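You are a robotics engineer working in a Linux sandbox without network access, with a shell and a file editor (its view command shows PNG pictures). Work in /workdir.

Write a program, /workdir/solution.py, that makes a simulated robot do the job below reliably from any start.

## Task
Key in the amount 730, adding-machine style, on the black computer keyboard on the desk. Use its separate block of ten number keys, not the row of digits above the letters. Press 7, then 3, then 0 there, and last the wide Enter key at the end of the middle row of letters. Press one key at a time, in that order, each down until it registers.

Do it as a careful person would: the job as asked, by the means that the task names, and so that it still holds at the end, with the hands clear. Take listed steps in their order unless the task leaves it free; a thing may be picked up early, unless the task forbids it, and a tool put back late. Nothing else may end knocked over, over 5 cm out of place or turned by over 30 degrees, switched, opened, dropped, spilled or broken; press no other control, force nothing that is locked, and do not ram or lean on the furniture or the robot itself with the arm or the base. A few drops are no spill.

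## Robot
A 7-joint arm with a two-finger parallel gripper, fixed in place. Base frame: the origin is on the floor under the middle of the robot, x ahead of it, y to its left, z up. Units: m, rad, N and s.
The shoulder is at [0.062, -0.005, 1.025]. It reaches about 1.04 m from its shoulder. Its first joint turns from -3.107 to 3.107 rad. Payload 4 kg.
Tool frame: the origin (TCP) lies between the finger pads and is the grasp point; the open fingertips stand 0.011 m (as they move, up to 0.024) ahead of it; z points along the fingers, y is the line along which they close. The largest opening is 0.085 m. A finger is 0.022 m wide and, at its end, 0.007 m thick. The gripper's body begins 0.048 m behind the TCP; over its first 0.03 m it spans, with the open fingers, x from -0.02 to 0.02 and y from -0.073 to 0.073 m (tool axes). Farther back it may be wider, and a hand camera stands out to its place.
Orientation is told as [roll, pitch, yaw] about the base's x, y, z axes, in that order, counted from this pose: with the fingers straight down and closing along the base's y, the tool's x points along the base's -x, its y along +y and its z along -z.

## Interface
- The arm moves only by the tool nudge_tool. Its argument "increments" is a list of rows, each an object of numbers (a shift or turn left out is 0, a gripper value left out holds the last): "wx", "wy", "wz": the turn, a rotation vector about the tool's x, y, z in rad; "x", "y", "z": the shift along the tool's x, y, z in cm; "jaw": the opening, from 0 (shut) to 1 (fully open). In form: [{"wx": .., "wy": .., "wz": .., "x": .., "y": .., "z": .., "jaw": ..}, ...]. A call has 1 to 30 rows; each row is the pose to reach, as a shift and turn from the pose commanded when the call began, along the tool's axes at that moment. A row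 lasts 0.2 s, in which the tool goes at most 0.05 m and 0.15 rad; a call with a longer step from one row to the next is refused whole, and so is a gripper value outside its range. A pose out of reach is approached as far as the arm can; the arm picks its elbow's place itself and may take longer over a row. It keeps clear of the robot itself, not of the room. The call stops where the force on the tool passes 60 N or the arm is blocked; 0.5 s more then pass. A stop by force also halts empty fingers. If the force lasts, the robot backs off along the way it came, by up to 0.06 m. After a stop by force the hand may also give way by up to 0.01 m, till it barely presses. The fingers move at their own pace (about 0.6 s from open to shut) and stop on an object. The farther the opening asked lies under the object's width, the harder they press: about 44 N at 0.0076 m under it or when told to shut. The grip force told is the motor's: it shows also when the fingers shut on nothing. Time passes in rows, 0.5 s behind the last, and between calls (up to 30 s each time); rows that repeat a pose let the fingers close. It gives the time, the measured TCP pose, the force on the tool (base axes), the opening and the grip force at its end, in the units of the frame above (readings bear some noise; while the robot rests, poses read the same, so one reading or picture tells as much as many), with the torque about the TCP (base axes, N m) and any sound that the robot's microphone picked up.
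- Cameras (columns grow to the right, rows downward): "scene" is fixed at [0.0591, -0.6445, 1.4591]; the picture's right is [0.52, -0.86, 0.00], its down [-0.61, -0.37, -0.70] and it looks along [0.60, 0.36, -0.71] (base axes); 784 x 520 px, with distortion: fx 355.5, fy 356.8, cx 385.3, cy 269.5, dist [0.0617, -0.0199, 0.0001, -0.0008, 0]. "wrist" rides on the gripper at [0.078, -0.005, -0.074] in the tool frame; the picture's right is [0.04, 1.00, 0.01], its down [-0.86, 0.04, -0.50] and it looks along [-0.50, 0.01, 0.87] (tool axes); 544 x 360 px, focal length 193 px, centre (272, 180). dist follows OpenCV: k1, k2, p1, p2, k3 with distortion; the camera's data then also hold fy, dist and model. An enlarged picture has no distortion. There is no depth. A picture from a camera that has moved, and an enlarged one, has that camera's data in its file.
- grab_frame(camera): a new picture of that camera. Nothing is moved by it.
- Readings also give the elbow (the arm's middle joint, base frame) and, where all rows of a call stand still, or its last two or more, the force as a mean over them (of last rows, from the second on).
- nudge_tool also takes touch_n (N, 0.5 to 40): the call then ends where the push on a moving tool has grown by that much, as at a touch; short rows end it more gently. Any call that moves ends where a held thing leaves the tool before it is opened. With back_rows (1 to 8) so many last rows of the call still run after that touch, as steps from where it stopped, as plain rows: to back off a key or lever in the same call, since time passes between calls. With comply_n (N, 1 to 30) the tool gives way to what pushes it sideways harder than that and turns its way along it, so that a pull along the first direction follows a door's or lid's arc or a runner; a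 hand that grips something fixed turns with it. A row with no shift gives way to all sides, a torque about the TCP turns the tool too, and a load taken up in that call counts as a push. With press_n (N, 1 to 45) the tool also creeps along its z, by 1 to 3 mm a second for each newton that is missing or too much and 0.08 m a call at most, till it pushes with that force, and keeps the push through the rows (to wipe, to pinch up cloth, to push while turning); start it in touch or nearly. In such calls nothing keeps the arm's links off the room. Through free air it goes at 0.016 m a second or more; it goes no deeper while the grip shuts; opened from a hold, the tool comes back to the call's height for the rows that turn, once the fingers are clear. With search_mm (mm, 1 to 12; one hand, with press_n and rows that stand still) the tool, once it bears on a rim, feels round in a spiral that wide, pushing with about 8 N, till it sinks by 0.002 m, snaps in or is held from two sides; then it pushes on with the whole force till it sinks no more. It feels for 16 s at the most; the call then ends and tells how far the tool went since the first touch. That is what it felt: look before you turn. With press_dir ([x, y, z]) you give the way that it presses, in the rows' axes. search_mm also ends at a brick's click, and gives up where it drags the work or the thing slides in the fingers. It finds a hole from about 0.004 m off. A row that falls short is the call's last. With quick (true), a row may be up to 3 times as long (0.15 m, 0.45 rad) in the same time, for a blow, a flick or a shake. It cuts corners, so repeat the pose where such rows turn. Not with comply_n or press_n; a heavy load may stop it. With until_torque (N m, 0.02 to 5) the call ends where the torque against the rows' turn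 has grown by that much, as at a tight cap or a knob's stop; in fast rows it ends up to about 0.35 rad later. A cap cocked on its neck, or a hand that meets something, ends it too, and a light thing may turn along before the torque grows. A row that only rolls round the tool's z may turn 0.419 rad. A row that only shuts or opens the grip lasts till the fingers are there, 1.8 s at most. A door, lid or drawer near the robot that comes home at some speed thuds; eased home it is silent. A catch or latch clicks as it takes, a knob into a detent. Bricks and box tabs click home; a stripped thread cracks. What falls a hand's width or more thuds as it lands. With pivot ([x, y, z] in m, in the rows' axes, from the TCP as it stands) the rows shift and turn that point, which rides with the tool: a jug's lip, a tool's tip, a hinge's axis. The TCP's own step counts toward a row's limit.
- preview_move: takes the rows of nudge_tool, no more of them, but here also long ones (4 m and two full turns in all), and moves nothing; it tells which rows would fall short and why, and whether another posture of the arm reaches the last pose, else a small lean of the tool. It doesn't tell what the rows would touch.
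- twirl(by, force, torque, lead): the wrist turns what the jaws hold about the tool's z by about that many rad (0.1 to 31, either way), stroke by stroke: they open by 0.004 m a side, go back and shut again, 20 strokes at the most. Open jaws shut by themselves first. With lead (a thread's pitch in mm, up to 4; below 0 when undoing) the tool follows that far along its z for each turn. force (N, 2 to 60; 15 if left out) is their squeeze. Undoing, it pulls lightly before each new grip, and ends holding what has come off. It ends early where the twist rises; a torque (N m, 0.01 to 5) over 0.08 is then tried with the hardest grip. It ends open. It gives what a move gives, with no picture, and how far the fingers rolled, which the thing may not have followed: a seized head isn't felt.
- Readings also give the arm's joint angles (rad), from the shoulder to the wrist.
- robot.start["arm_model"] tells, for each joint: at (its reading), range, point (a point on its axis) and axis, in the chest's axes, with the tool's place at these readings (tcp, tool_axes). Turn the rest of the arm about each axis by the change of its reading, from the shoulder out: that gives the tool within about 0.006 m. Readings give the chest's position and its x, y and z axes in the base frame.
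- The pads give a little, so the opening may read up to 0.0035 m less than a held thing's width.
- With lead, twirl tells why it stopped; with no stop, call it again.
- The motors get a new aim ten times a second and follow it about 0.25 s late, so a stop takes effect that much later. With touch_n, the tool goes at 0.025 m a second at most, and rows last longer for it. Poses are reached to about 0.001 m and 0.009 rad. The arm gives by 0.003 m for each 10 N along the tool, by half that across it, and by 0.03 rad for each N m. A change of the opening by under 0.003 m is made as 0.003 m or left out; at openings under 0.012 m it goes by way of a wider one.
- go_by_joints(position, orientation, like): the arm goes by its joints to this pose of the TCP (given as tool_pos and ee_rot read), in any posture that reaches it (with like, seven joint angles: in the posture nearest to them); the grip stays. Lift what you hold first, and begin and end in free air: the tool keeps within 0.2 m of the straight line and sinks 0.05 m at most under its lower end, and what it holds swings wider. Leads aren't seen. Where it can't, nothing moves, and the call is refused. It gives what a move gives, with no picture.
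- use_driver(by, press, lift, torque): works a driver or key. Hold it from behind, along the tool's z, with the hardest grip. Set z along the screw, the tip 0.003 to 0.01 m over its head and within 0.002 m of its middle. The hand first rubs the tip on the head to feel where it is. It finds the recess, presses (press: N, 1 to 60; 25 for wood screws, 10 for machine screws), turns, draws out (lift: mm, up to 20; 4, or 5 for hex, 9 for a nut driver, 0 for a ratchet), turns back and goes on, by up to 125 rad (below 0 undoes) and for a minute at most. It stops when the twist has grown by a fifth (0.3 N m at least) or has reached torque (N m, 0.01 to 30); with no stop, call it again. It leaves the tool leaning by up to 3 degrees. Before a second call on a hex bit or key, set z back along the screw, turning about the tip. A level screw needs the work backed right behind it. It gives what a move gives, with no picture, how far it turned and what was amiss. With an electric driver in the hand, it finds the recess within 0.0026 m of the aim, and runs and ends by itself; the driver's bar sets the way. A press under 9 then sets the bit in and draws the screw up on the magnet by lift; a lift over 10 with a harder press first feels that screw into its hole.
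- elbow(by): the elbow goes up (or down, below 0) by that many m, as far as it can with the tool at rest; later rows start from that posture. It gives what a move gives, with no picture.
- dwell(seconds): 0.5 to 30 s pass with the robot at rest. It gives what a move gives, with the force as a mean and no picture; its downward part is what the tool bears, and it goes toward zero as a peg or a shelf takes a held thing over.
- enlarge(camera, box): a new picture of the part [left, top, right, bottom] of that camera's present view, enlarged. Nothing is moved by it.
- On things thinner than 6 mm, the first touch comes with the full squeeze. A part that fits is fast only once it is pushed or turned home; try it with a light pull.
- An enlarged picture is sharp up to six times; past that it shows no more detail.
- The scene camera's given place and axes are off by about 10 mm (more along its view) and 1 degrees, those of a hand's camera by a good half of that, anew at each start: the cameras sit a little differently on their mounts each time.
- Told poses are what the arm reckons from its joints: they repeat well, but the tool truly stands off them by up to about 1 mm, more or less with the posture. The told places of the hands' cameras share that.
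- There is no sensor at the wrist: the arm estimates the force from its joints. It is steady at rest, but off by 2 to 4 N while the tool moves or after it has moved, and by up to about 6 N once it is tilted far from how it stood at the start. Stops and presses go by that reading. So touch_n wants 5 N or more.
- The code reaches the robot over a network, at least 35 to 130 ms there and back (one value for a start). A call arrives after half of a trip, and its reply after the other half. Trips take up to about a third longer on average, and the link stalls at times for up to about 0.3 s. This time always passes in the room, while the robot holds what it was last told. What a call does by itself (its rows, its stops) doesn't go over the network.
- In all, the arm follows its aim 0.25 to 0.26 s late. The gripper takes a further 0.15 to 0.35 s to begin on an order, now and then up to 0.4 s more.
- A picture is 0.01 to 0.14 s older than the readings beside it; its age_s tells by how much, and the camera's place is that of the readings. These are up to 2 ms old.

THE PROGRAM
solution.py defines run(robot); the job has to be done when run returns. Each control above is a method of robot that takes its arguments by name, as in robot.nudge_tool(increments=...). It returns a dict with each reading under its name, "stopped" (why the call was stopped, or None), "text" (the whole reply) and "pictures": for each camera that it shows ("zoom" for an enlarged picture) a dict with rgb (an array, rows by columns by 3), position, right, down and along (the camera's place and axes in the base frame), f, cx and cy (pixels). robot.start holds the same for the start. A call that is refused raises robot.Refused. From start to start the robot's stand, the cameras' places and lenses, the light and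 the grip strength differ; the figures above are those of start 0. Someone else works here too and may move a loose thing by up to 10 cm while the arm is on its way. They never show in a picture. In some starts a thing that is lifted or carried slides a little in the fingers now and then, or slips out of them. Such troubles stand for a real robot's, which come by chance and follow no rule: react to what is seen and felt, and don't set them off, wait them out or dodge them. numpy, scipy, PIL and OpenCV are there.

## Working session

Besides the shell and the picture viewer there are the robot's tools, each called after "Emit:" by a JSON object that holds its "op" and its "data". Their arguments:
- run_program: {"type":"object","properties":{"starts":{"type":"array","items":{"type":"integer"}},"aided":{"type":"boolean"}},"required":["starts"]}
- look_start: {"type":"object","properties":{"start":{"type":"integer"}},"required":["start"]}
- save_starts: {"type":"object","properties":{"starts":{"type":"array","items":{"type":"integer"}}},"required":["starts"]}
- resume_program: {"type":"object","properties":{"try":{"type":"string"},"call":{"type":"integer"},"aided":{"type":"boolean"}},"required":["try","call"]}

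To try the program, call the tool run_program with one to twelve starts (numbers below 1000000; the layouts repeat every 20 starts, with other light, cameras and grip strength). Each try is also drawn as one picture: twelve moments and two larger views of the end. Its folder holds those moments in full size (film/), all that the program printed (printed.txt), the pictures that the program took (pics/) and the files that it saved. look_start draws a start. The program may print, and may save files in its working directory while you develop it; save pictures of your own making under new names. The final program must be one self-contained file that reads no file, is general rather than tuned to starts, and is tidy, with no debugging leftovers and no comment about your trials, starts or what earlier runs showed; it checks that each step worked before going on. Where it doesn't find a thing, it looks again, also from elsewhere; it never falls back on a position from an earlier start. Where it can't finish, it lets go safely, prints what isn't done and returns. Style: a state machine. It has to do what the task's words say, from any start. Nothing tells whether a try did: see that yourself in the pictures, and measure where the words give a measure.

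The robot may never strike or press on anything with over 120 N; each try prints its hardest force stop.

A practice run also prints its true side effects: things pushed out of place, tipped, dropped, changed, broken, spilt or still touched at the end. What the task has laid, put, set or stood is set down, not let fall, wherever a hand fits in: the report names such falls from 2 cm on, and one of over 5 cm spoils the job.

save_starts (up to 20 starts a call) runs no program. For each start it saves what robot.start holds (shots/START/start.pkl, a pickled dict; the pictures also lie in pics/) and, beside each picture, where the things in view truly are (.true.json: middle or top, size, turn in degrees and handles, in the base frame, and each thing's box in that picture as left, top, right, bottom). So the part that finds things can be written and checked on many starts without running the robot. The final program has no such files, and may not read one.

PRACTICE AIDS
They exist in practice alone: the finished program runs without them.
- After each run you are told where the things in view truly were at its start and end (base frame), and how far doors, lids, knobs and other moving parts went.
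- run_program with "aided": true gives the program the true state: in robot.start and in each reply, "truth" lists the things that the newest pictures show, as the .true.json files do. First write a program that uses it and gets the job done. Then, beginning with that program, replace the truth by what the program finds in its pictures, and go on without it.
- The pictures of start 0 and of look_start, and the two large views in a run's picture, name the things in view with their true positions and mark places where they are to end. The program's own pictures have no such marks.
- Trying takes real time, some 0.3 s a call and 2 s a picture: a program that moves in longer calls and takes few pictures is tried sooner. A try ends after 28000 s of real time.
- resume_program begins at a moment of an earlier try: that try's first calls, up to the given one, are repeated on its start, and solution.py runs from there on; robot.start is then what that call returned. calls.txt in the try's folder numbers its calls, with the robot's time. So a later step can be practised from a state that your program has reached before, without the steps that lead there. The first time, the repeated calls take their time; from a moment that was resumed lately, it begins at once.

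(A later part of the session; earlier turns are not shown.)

Emit:
{"op": "run_program", "data": {"starts": [9100,9231,9343,9447,9552,9601]}}

```text
start 9100: the program ran to its end; ended at 86 s after 44 calls; force stops 0; side effects: none; picture: runs/012_start9100/film.png
truly, at the start (base frame, m): computer number pad 7 key middle [0.678, -0.142, 0.757], slid to -0.0 (shut 0.0, open 0.003); computer number pad 3 key middle [0.619, -0.146, 0.757], slid to -0.0 (shut 0.0, open 0.003); computer number pad 0 key middle [0.63, -0.101, 0.757], slid to -0.0 (shut 0.0, open 0.003); computer enter key middle [0.69, -0.064, 0.757], slid to -0.0 (shut 0.0, open 0.003); cream tube middle [0.446, -0.329, 0.826], turned -119.0 degrees; monitor power key middle [0.556, -0.408, 0.872], slid to -0.0 (shut 0.0, open 0.003); microphone middle [0.559, -0.479, 0.988], turned -132.0 degrees; lid middle [0.47, -0.506, 0.859], turned -112.0 degrees; cream tube cap middle [0.446, -0.329, 0.751], turned -119.0 degrees; microphone lead middle [0.419, -0.383, 0.743]; club pass middle [0.386, -0.375, 0.74], turned -122.0 degrees; microphone lead plug middle [0.341, -0.26, 0.747], turned -133.0 degrees; library card middle [0.386, -0.382, 0.741], turned -104.0 degrees; display cable plug middle [0.491, -0.183, 0.747], turned -133.0 degrees; vitamin bottle middle [0.47, -0.506, 0.803], turned -112.0 degrees; computer mouse middle [0.592, -0.371, 0.758], turned 22.0 degrees
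truly, at the end (base frame, m): computer number pad 7 key middle [0.678, -0.142, 0.757], slid to -0.0 (shut 0.0, open 0.003); computer number pad 3 key middle [0.619, -0.146, 0.757], slid to -0.0 (shut 0.0, open 0.003); computer number pad 0 key middle [0.63, -0.101, 0.757], slid to -0.0 (shut 0.0, open 0.003); computer enter key middle [0.69, -0.064, 0.757], slid to -0.0 (shut 0.0, open 0.003); laptop lid middle [0.41, -0.08, 0.758], turned to -0.0 degrees (shut 0.0, open 112.0); laptop middle [0.412, -0.082, 0.746], turned -133.0 degrees; display cable plug middle [0.491, -0.183, 0.747], turned -133.0 degrees; computer number pad 2 key middle [0.632, -0.13, 0.757], slid to -0.0 (shut 0.0, open 0.003); computer number pad 1 key middle [0.646, -0.115, 0.757], slid to -0.0 (shut 0.0, open 0.003); computer number pad 6 key middle [0.634, -0.16, 0.757], slid to -0.0 (shut 0.0, open 0.003); computer number pad 5 key middle [0.648, -0.144, 0.757], slid to -0.0 (shut 0.0, open 0.003); cream tube middle [0.446, -0.329, 0.826], turned -119.0 degrees; computer number pad 4 key middle [0.662, -0.128, 0.757], slid to -0.0 (shut 0.0, open 0.003); microphone lead plug middle [0.341, -0.26, 0.747], turned -133.0 degrees; computer number pad 9 key middle [0.65, -0.174, 0.757], slid to -0.0 (shut 0.0, open 0.003); computer number pad 8 key middle [0.664, -0.158, 0.757], slid to -0.0 (shut 0.0, open 0.003)
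truly, parts that move: computer number pad 7 key slides from 0 (shut) to 3 (open) mm: -0 at the start, -0 to -0 on the way, -0 at the end; computer number pad 3 key slides from 0 (shut) to 3 (open) mm: -0 at the start, -0 to -0 on the way, -0 at the end; computer number pad 0 key slides from 0 (shut) to 3 (open) mm: -0 at the start, -0 to -0 on the way, -0 at the end; computer enter key slides from 0 (shut) to 3 (open) mm: -0 at the start, -0 to -0 on the way, -0 at the end; monitor power key slides from 0 (shut) to 3 (open) mm: -0 at the start, -0 to -0 on the way, -0 at the end; monitor screen turns from -4 (shut) to 14 (open) degrees: 8 at the start, 8 to 8 on the way, 8 at the end; laptop lid turns from 0 (shut) to 112 (open) degrees: -0 at the start, -0 to -0 on the way, -0 at the end; computer number pad 2 key slides from 0 (shut) to 3 (open) mm: -0 at the start, -0 to -0 on the way, -0 at the end
7 registered
3 registered
0 registered
Enter registered
Done: 730 and Enter are keyed in, and the hand is clear.

start 9231: the program ran to its end; ended at 89 s after 44 calls; force stops 0; side effects: none; picture: runs/012_start9231/film.png
truly, at the start (base frame, m): computer number pad 7 key middle [0.764, -0.108, 0.763], slid to -0.0 (shut 0.0, open 0.003); computer number pad 3 key middle [0.704, -0.113, 0.763], slid to -0.0 (shut 0.0, open 0.003); computer number pad 0 key middle [0.716, -0.067, 0.763], slid to -0.0 (shut 0.0, open 0.003); computer enter key middle [0.775, -0.03, 0.763], slid to -0.0 (shut 0.0, open 0.003); cream tube middle [0.576, -0.265, 0.835], turned -116.0 degrees; monitor power key middle [0.645, -0.376, 0.878], slid to -0.0 (shut 0.0, open 0.003); club pass middle [0.474, -0.345, 0.746], turned -121.0 degrees; lid middle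 [0.56, -0.474, 0.864], turned -111.0 degrees; library card middle [0.475, -0.352, 0.747], turned -103.0 degrees; microphone lead middle [0.524, -0.338, 0.749]; microphone lead plug middle [0.429, -0.231, 0.753], turned -132.0 degrees; cream tube cap middle [0.576, -0.265, 0.757], turned -116.0 degrees; vitamin bottle middle [0.56, -0.474, 0.808], turned -111.0 degrees; microphone middle [0.649, -0.447, 0.994], turned -131.0 degrees; display cable plug middle [0.577, -0.151, 0.753], turned -132.0 degrees; computer mouse middle [0.672, -0.344, 0.764], turned 67.0 degrees
truly, at the end (base frame, m): computer number pad 7 key middle [0.764, -0.108, 0.763], slid to -0.0 (shut 0.0, open 0.003); computer number pad 3 key middle [0.704, -0.113, 0.763], slid to -0.0 (shut 0.0, open 0.003); computer number pad 0 key middle [0.716, -0.067, 0.763], slid to -0.0 (shut 0.0, open 0.003); computer enter key middle [0.775, -0.03, 0.763], slid to -0.0 (shut 0.0, open 0.003); laptop lid middle [0.495, -0.05, 0.764], turned to -0.0 degrees (shut 0.0, open 112.0); laptop middle [0.498, -0.052, 0.752], turned -132.0 degrees; display cable plug middle [0.577, -0.151, 0.753], turned -132.0 degrees; microphone lead plug middle [0.429, -0.231, 0.753], turned -132.0 degrees; cream tube middle [0.576, -0.265, 0.835], turned -116.0 degrees; computer number pad 2 key middle [0.718, -0.097, 0.763], slid to -0.0 (shut 0.0, open 0.003); cream tube cap middle [0.576, -0.265, 0.757], turned -116.0 degrees; computer number pad 1 key middle [0.732, -0.081, 0.763], slid to -0.0 (shut 0.0, open 0.003); computer number pad 6 key middle [0.72, -0.127, 0.763], slid to -0.0 (shut 0.0, open 0.003); computer number pad 5 key middle [0.734, -0.111, 0.763], slid to -0.0 (shut 0.0, open 0.003)
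truly, parts that move: computer number pad 7 key slides from 0 (shut) to 3 (open) mm: -0 at the start, -0 to -0 on the way, -0 at the end; computer number pad 3 key slides from 0 (shut) to 3 (open) mm: -0 at the start, -0 to -0 on the way, -0 at the end; computer number pad 0 key slides from 0 (shut) to 3 (open) mm: -0 at the start, -0 to -0 on the way, -0 at the end; computer enter key slides from 0 (shut) to 3 (open) mm: -0 at the start, -0 to -0 on the way, -0 at the end; monitor power key slides from 0 (shut) to 3 (open) mm: -0 at the start, -0 to -0 on the way, -0 at the end; laptop lid turns from 0 (shut) to 112 (open) degrees: -0 at the start, -0 to -0 on the way, -0 at the end; computer number pad 2 key slides from 0 (shut) to 3 (open) mm: -0 at the start, -0 to -0 on the way, -0 at the end; computer number pad 1 key slides from 0 (shut) to 3 (open) mm: -0 at the start, -0 to -0 on the way, -0 at the end
7 registered
3 registered
0 registered
Enter registered
Done: 730 and Enter are keyed in, and the hand is clear.

start 9343: the program ran to its end; ended at 88 s after 44 calls; force stops 0; side effects: none; picture: runs/012_start9343/film.png
truly, at the start (base frame, m): computer number pad 7 key middle [0.697, -0.275, 0.761], slid to -0.0 (shut 0.0, open 0.003); computer number pad 3 key middle [0.638, -0.271, 0.761], slid to -0.0 (shut 0.0, open 0.003); computer number pad 0 key middle [0.656, -0.227, 0.761], slid to -0.0 (shut 0.0, open 0.003); computer enter key middle [0.721, -0.2, 0.761], slid to -0.0 (shut 0.0, open 0.003); laptop lid middle [0.441, -0.174, 0.762], turned to -0.0 degrees (shut 0.0, open 112.0); laptop middle [0.443, -0.177, 0.75], turned -142.0 degrees; computer m key middle [0.762, -0.138, 0.761], slid to -0.0 (shut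 0.0, open 0.003); computer number pad 1 key middle [0.67, -0.243, 0.761], slid to -0.0 (shut 0.0, open 0.003); computer space key middle [0.783, -0.088, 0.761], slid to -0.0 (shut 0.0, open 0.003); computer number pad 2 key middle [0.654, -0.257, 0.761], slid to -0.0 (shut 0.0, open 0.003); computer l key middle [0.75, -0.176, 0.761], slid to -0.0 (shut 0.0, open 0.003); computer n key middle [0.777, -0.125, 0.761], slid to -0.0 (shut 0.0, open 0.003); computer k key middle [0.765, -0.163, 0.761], slid to -0.0 (shut 0.0, open 0.003); computer keyboard middle [0.753, -0.169, 0.751], turned -140.0 degrees; computer b key middle [0.793, -0.112, 0.761], slid to -0.0 (shut 0.0, open 0.003); computer j key middle [0.78, -0.15, 0.761], slid to -0.0 (shut 0.0, open 0.003)
truly, at the end (base frame, m): computer number pad 7 key middle [0.697, -0.275, 0.761], slid to -0.0 (shut 0.0, open 0.003); computer number pad 3 key middle [0.638, -0.271, 0.761], slid to -0.0 (shut 0.0, open 0.003); computer number pad 0 key middle [0.656, -0.227, 0.761], slid to -0.0 (shut 0.0, open 0.003); computer enter key middle [0.721, -0.2, 0.761], slid to -0.0 (shut 0.0, open 0.003); laptop lid middle [0.441, -0.174, 0.762], turned to -0.0 degrees (shut 0.0, open 112.0); laptop middle [0.443, -0.177, 0.75], turned -142.0 degrees; display cable plug middle [0.505, -0.288, 0.75], turned -142.0 degrees
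truly, parts that move: computer number pad 7 key slides from 0 (shut) to 3 (open) mm: -0 at the start, -0 to -0 on the way, -0 at the end; computer number pad 3 key slides from 0 (shut) to 3 (open) mm: -0 at the start, -0 to -0 on the way, -0 at the end; computer number pad 0 key slides from 0 (shut) to 3 (open) mm: -0 at the start, -0 to -0 on the way, -0 at the end; computer enter key slides from 0 (shut) to 3 (open) mm: -0 at the start, -0 to -0 on the way, -0 at the end; laptop lid turns from 0 (shut) to 112 (open) degrees: -0 at the start, -0 to -0 on the way, -0 at the end; computer m key slides from 0 (shut) to 3 (open) mm: -0 at the start, -0 to -0 on the way, -0 at the end; computer number pad 1 key slides from 0 (shut) to 3 (open) mm: -0 at the start, -0 to -0 on the way, -0 at the end; computer space key slides from 0 (shut) to 3 (open) mm: -0 at the start, -0 to -0 on the way, -0 at the end
7 registered
3 registered
0 registered
Enter registered
Done: 730 and Enter are keyed in, and the hand is clear.

start 9447: the program ran to its end; ended at 89 s after 44 calls; force stops 0; side effects: none; picture: runs/012_start9447/film.png
truly, at the start (base frame, m): computer number pad 7 key middle [0.746, -0.147, 0.753], slid to -0.0 (shut 0.0, open 0.003); computer number pad 3 key middle [0.687, -0.155, 0.753], slid to -0.0 (shut 0.0, open 0.003); computer number pad 0 key middle [0.696, -0.109, 0.753], slid to -0.0 (shut 0.0, open 0.003); computer enter key middle [0.754, -0.069, 0.753], slid to -0.0 (shut 0.0, open 0.003); laptop lid middle [0.475, -0.101, 0.754], turned to -0.0 degrees (shut 0.0, open 112.0); laptop middle [0.477, -0.103, 0.743], turned -130.0 degrees; display cable plug middle [0.561, -0.199, 0.743], turned -130.0 degrees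; cream tube middle [0.575, -0.321, 0.823], turned -116.0 degrees; computer number pad 2 key middle [0.7, -0.138, 0.753], slid to -0.0 (shut 0.0, open 0.003); computer number pad 1 key middle [0.713, -0.122, 0.753], slid to -0.0 (shut 0.0, open 0.003); computer number pad 6 key middle [0.704, -0.168, 0.753], slid to -0.0 (shut 0.0, open 0.003); computer number pad 5 key middle [0.717, -0.151, 0.753], slid to -0.0 (shut 0.0, open 0.003); computer number pad 4 key middle [0.729, -0.135, 0.753], slid to -0.0 (shut 0.0, open 0.003); computer number pad 9 key middle [0.72, -0.181, 0.753], slid to -0.0 (shut 0.0, open 0.003); computer number pad 8 key middle [0.733, -0.164, 0.753], slid to -0.0 (shut 0.0, open 0.003); microphone lead plug middle [0.417, -0.285, 0.743], turned -130.0 degrees
truly, at the end (base frame, m): computer number pad 7 key middle [0.746, -0.147, 0.753], slid to -0.0 (shut 0.0, open 0.003); computer number pad 3 key middle [0.687, -0.155, 0.753], slid to -0.0 (shut 0.0, open 0.003); computer number pad 0 key middle [0.696, -0.109, 0.753], slid to -0.0 (shut 0.0, open 0.003); computer enter key middle [0.754, -0.069, 0.753], slid to -0.0 (shut 0.0, open 0.003); laptop lid middle [0.475, -0.101, 0.754], turned to -0.0 degrees (shut 0.0, open 112.0); laptop middle [0.477, -0.103, 0.743], turned -130.0 degrees; display cable plug middle [0.561, -0.199, 0.743], turned -130.0 degrees; microphone lead plug middle [0.417, -0.285, 0.743], turned -130.0 degrees; cream tube middle [0.575, -0.321, 0.823], turned -116.0 degrees; computer number pad 2 key middle [0.7, -0.138, 0.753], slid to -0.0 (shut 0.0, open 0.003); computer number pad 1 key middle [0.713, -0.122, 0.753], slid to -0.0 (shut 0.0, open 0.003); computer number pad 6 key middle [0.704, -0.168, 0.753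], slid to -0.0 (shut 0.0, open 0.003)
truly, parts that move: computer number pad 7 key slides from 0 (shut) to 3 (open) mm: -0 at the start, -0 to -0 on the way, -0 at the end; computer number pad 3 key slides from 0 (shut) to 3 (open) mm: -0 at the start, -0 to -0 on the way, -0 at the end; computer number pad 0 key slides from 0 (shut) to 3 (open) mm: -0 at the start, -0 to -0 on the way, -0 at the end; computer enter key slides from 0 (shut) to 3 (open) mm: -0 at the start, -0 to -0 on the way, -0 at the end; laptop lid turns from 0 (shut) to 112 (open) degrees: -0 at the start, -0 to -0 on the way, -0 at the end; computer number pad 2 key slides from 0 (shut) to 3 (open) mm: -0 at the start, -0 to -0 on the way, -0 at the end; computer number pad 1 key slides from 0 (shut) to 3 (open) mm: -0 at the start, -0 to -0 on the way, -0 at the end; computer number pad 6 key slides from 0 (shut) to 3 (open) mm: -0 at the start, -0 to -0 on the way, -0 at the end
7 registered
3 registered
0 registered
Enter registered
Done: 730 and Enter are keyed in, and the hand is clear.

start 9552: the program ran to its end; ended at 88 s after 44 calls; force stops 0; side effects: none; picture: runs/012_start9552/film.png
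truly, at the start (base frame, m): computer number pad 7 key middle [0.714, -0.196, 0.761], slid to -0.0 (shut 0.0, open 0.003); computer number pad 3 key middle [0.654, -0.193, 0.761], slid to -0.0 (shut 0.0, open 0.003); computer number pad 0 key middle [0.671, -0.149, 0.761], slid to -0.0 (shut 0.0, open 0.003); computer enter key middle [0.735, -0.119, 0.761], slid to -0.0 (shut 0.0, open 0.003); microphone lead plug middle [0.366, -0.274, 0.75], turned -140.0 degrees; cream tube middle [0.511, -0.361, 0.826], turned -105.0 degrees; club pass middle [0.397, -0.393, 0.744], turned -129.0 degrees; library card middle [0.396, -0.4, 0.745], turned -111.0 degrees; microphone lead middle [0.429, -0.404, 0.747]; cream tube cap middle [0.511, -0.361, 0.754], turned -105.0 degrees; monitor power key middle [0.562, -0.446, 0.876], slid to -0.0 (shut 0.0, open 0.003); lid middle [0.465, -0.532, 0.866], turned -119.0 degrees; display cable plug middle [0.523, -0.214, 0.75], turned -140.0 degrees; vitamin bottle middle [0.465, -0.532, 0.808], turned -119.0 degrees; laptop lid middle [0.455, -0.103, 0.762], turned to -0.0 degrees (shut 0.0, open 112.0); laptop middle [0.457, -0.105, 0.75], turned -140.0 degrees
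truly, at the end (base frame, m): computer number pad 7 key middle [0.714, -0.196, 0.761], slid to -0.0 (shut 0.0, open 0.003); computer number pad 3 key middle [0.654, -0.193, 0.761], slid to -0.0 (shut 0.0, open 0.003); computer number pad 0 key middle [0.671, -0.149, 0.761], slid to -0.0 (shut 0.0, open 0.003); computer enter key middle [0.735, -0.119, 0.761], slid to -0.0 (shut 0.0, open 0.003); laptop lid middle [0.455, -0.103, 0.762], turned to -0.0 degrees (shut 0.0, open 112.0); laptop middle [0.457, -0.105, 0.75], turned -140.0 degrees; display cable plug middle [0.523, -0.214, 0.75], turned -140.0 degrees; microphone lead plug middle [0.366, -0.274, 0.75], turned -140.0 degrees; computer number pad 2 key middle [0.67, -0.178, 0.761], slid to -0.0 (shut 0.0, open 0.003); computer number pad 1 key middle [0.686, -0.164, 0.761], slid to -0.0 (shut 0.0, open 0.003); computer number pad 6 key middle [0.669, -0.208, 0.761], slid to -0.0 (shut 0.0, open 0.003); computer number pad 5 key middle [0.684, -0.194, 0.761], slid to -0.0 (shut 0.0, open 0.003); cream tube middle [0.511, -0.361, 0.826], turned -105.0 degrees; computer number pad 4 key middle [0.7, -0.18, 0.761], slid to -0.0 (shut 0.0, open 0.003)
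truly, parts that move: computer number pad 7 key slides from 0 (shut) to 3 (open) mm: -0 at the start, -0 to -0 on the way, -0 at the end; computer number pad 3 key slides from 0 (shut) to 3 (open) mm: -0 at the start, -0 to -0 on the way, -0 at the end; computer number pad 0 key slides from 0 (shut) to 3 (open) mm: -0 at the start, -0 to -0 on the way, -0 at the end; computer enter key slides from 0 (shut) to 3 (open) mm: -0 at the start, -0 to -0 on the way, -0 at the end; monitor power key slides from 0 (shut) to 3 (open) mm: -0 at the start, -0 to -0 on the way, -0 at the end; laptop lid turns from 0 (shut) to 112 (open) degrees: -0 at the start, -0 to -0 on the way, -0 at the end; computer number pad 2 key slides from 0 (shut) to 3 (open) mm: -0 at the start, -0 to -0 on the way, -0 at the end; computer number pad 1 key slides from 0 (shut) to 3 (open) mm: -0 at the start, -0 to -0 on the way, -0 at the end
7 registered
3 registered
0 registered
Enter registered
Done: 730 and Enter are keyed in, and the hand is clear.

start 9601: the program ran to its end; ended at 90 s after 44 calls; force stops 0; side effects: none; picture: runs/012_start9601/film.png
truly, at the start (base frame, m): computer number pad 7 key middle [0.722, -0.237, 0.76], slid to -0.0 (shut 0.0, open 0.003); computer number pad 3 key middle [0.663, -0.234, 0.76], slid to -0.0 (shut 0.0, open 0.003); computer number pad 0 key middle [0.68, -0.191, 0.76], slid to -0.0 (shut 0.0, open 0.003); computer enter key middle [0.743, -0.161, 0.76], slid to -0.0 (shut 0.0, open 0.003); cream tube middle [0.51, -0.364, 0.831], turned -123.0 degrees; microphone lead plug middle [0.374, -0.316, 0.75], turned -140.0 degrees; cream tube cap middle [0.51, -0.364, 0.754], turned -123.0 degrees; club pass middle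 [0.405, -0.435, 0.744], turned -129.0 degrees; library card middle [0.404, -0.442, 0.744], turned -111.0 degrees; microphone lead middle [0.434, -0.453, 0.747]; lid middle [0.474, -0.574, 0.857], turned -119.0 degrees; display cable plug middle [0.531, -0.256, 0.75], turned -140.0 degrees; microphone middle [0.565, -0.558, 0.991], turned -139.0 degrees; laptop lid middle [0.463, -0.145, 0.761], turned to -0.0 degrees (shut 0.0, open 112.0); vitamin bottle middle [0.474, -0.574, 0.803], turned -119.0 degrees; laptop middle [0.465, -0.147, 0.75], turned -140.0 degrees
truly, at the end (base frame, m): computer number pad 7 key middle [0.722, -0.237, 0.76], slid to -0.0 (shut 0.0, open 0.003); computer number pad 3 key middle [0.663, -0.234, 0.76], slid to -0.0 (shut 0.0, open 0.003); computer number pad 0 key middle [0.68, -0.191, 0.76], slid to -0.0 (shut 0.0, open 0.003); computer enter key middle [0.743, -0.161, 0.76], slid to -0.0 (shut 0.0, open 0.003); laptop lid middle [0.463, -0.145, 0.761], turned to -0.0 degrees (shut 0.0, open 112.0); laptop middle [0.465, -0.147, 0.75], turned -140.0 degrees; display cable plug middle [0.531, -0.256, 0.75], turned -140.0 degrees; cream tube middle [0.51, -0.364, 0.831], turned -123.0 degrees; microphone lead plug middle [0.374, -0.316, 0.75], turned -140.0 degrees
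truly, parts that move: computer number pad 7 key slides from 0 (shut) to 3 (open) mm: -0 at the start, -0 to -0 on the way, -0 at the end; computer number pad 3 key slides from 0 (shut) to 3 (open) mm: -0 at the start, -0 to -0 on the way, -0 at the end; computer number pad 0 key slides from 0 (shut) to 3 (open) mm: -0 at the start, -0 to -0 on the way, -0 at the end; computer enter key slides from 0 (shut) to 3 (open) mm: -0 at the start, -0 to -0 on the way, -0 at the end; laptop lid turns from 0 (shut) to 112 (open) degrees: -0 at the start, -0 to -0 on the way, -0 at the end; computer l key slides from 0 (shut) to 3 (open) mm: -0 at the start, -0 to -0 on the way, -0 at the end; computer p key slides from 0 (shut) to 3 (open) mm: -0 at the start, -0 to -0 on the way, -0 at the end; computer number pad 1 key slides from 0 (shut) to 3 (open) mm: -0 at the start, -0 to -0 on the way, -0 at the end
7 registered
3 registered
0 registered
Enter registered
Done: 730 and Enter are keyed in, and the hand is clear.
```

View /workdir/runs/012_start9601/film.png

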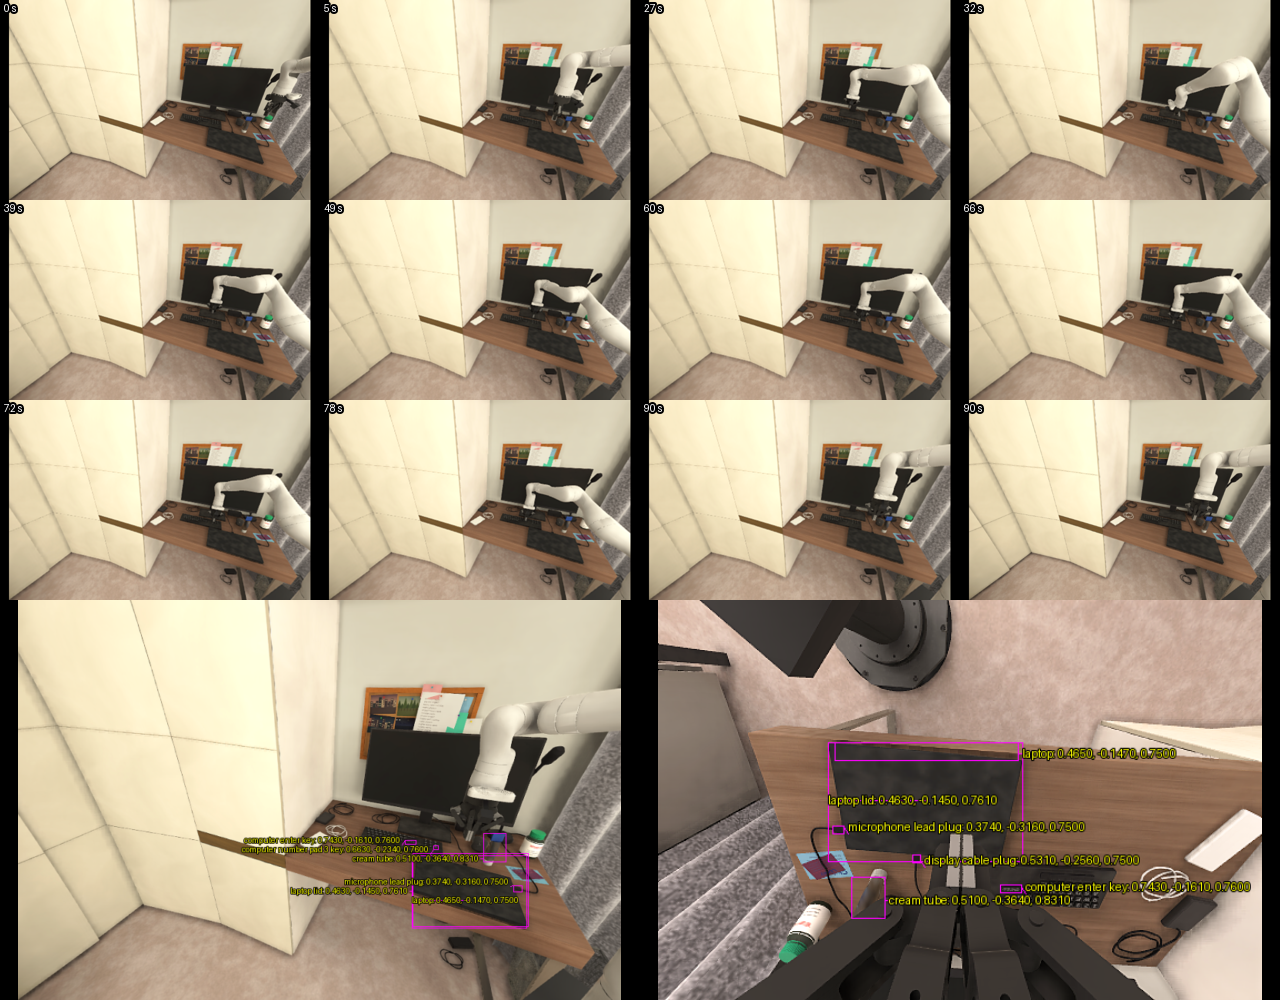

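```bash
cd /workdir && ls runs/012_start9601 && cat runs/012_start9601/calls.txt | cut -c1-220
```

```text
calls.txt
film
film.png
pics
printed.txt
solution.py
1 1.6 s nudge_tool
2 5.3 s nudge_tool
3 6.5 s nudge_tool
4 20.7 s go_by_joints
5 20.8 s enlarge
6 22.6 s go_by_joints
7 26.6 s nudge_tool
8 26.7 s enlarge
9 28.3 s nudge_tool
10 28.4 s enlarge
11 31.9 s nudge_tool
12 32.0 s enlarge
13 34.0 s nudge_tool
14 34.1 s enlarge
15 36.7 s nudge_tool
16 36.8 s enlarge
17 39.4 s nudge_tool
18 39.5 s enlarge
19 40.7 s nudge_tool
20 40.8 s enlarge
21 42.4 s nudge_tool
22 43.5 s nudge_tool
23 49.3 s nudge_tool
24 50.4 s nudge_tool
25 52.0 s nudge_tool
26 52.1 s enlarge
27 53.9 s nudge_tool
28 55.1 s nudge_tool
29 60.5 s nudge_tool
30 61.7 s nudge_tool
31 63.4 s nudge_tool
32 63.5 s enlarge
33 65.2 s nudge_tool
34 66.4 s nudge_tool
35 71.9 s nudge_tool
36 73.1 s nudge_tool
37 74.7 s nudge_tool
38 74.8 s enlarge
39 76.6 s nudge_tool
40 77.8 s nudge_tool
41 83.2 s nudge_tool
42 84.4 s nudge_tool
43 85.6 s nudge_tool
44 90.0 s nudge_tool
```

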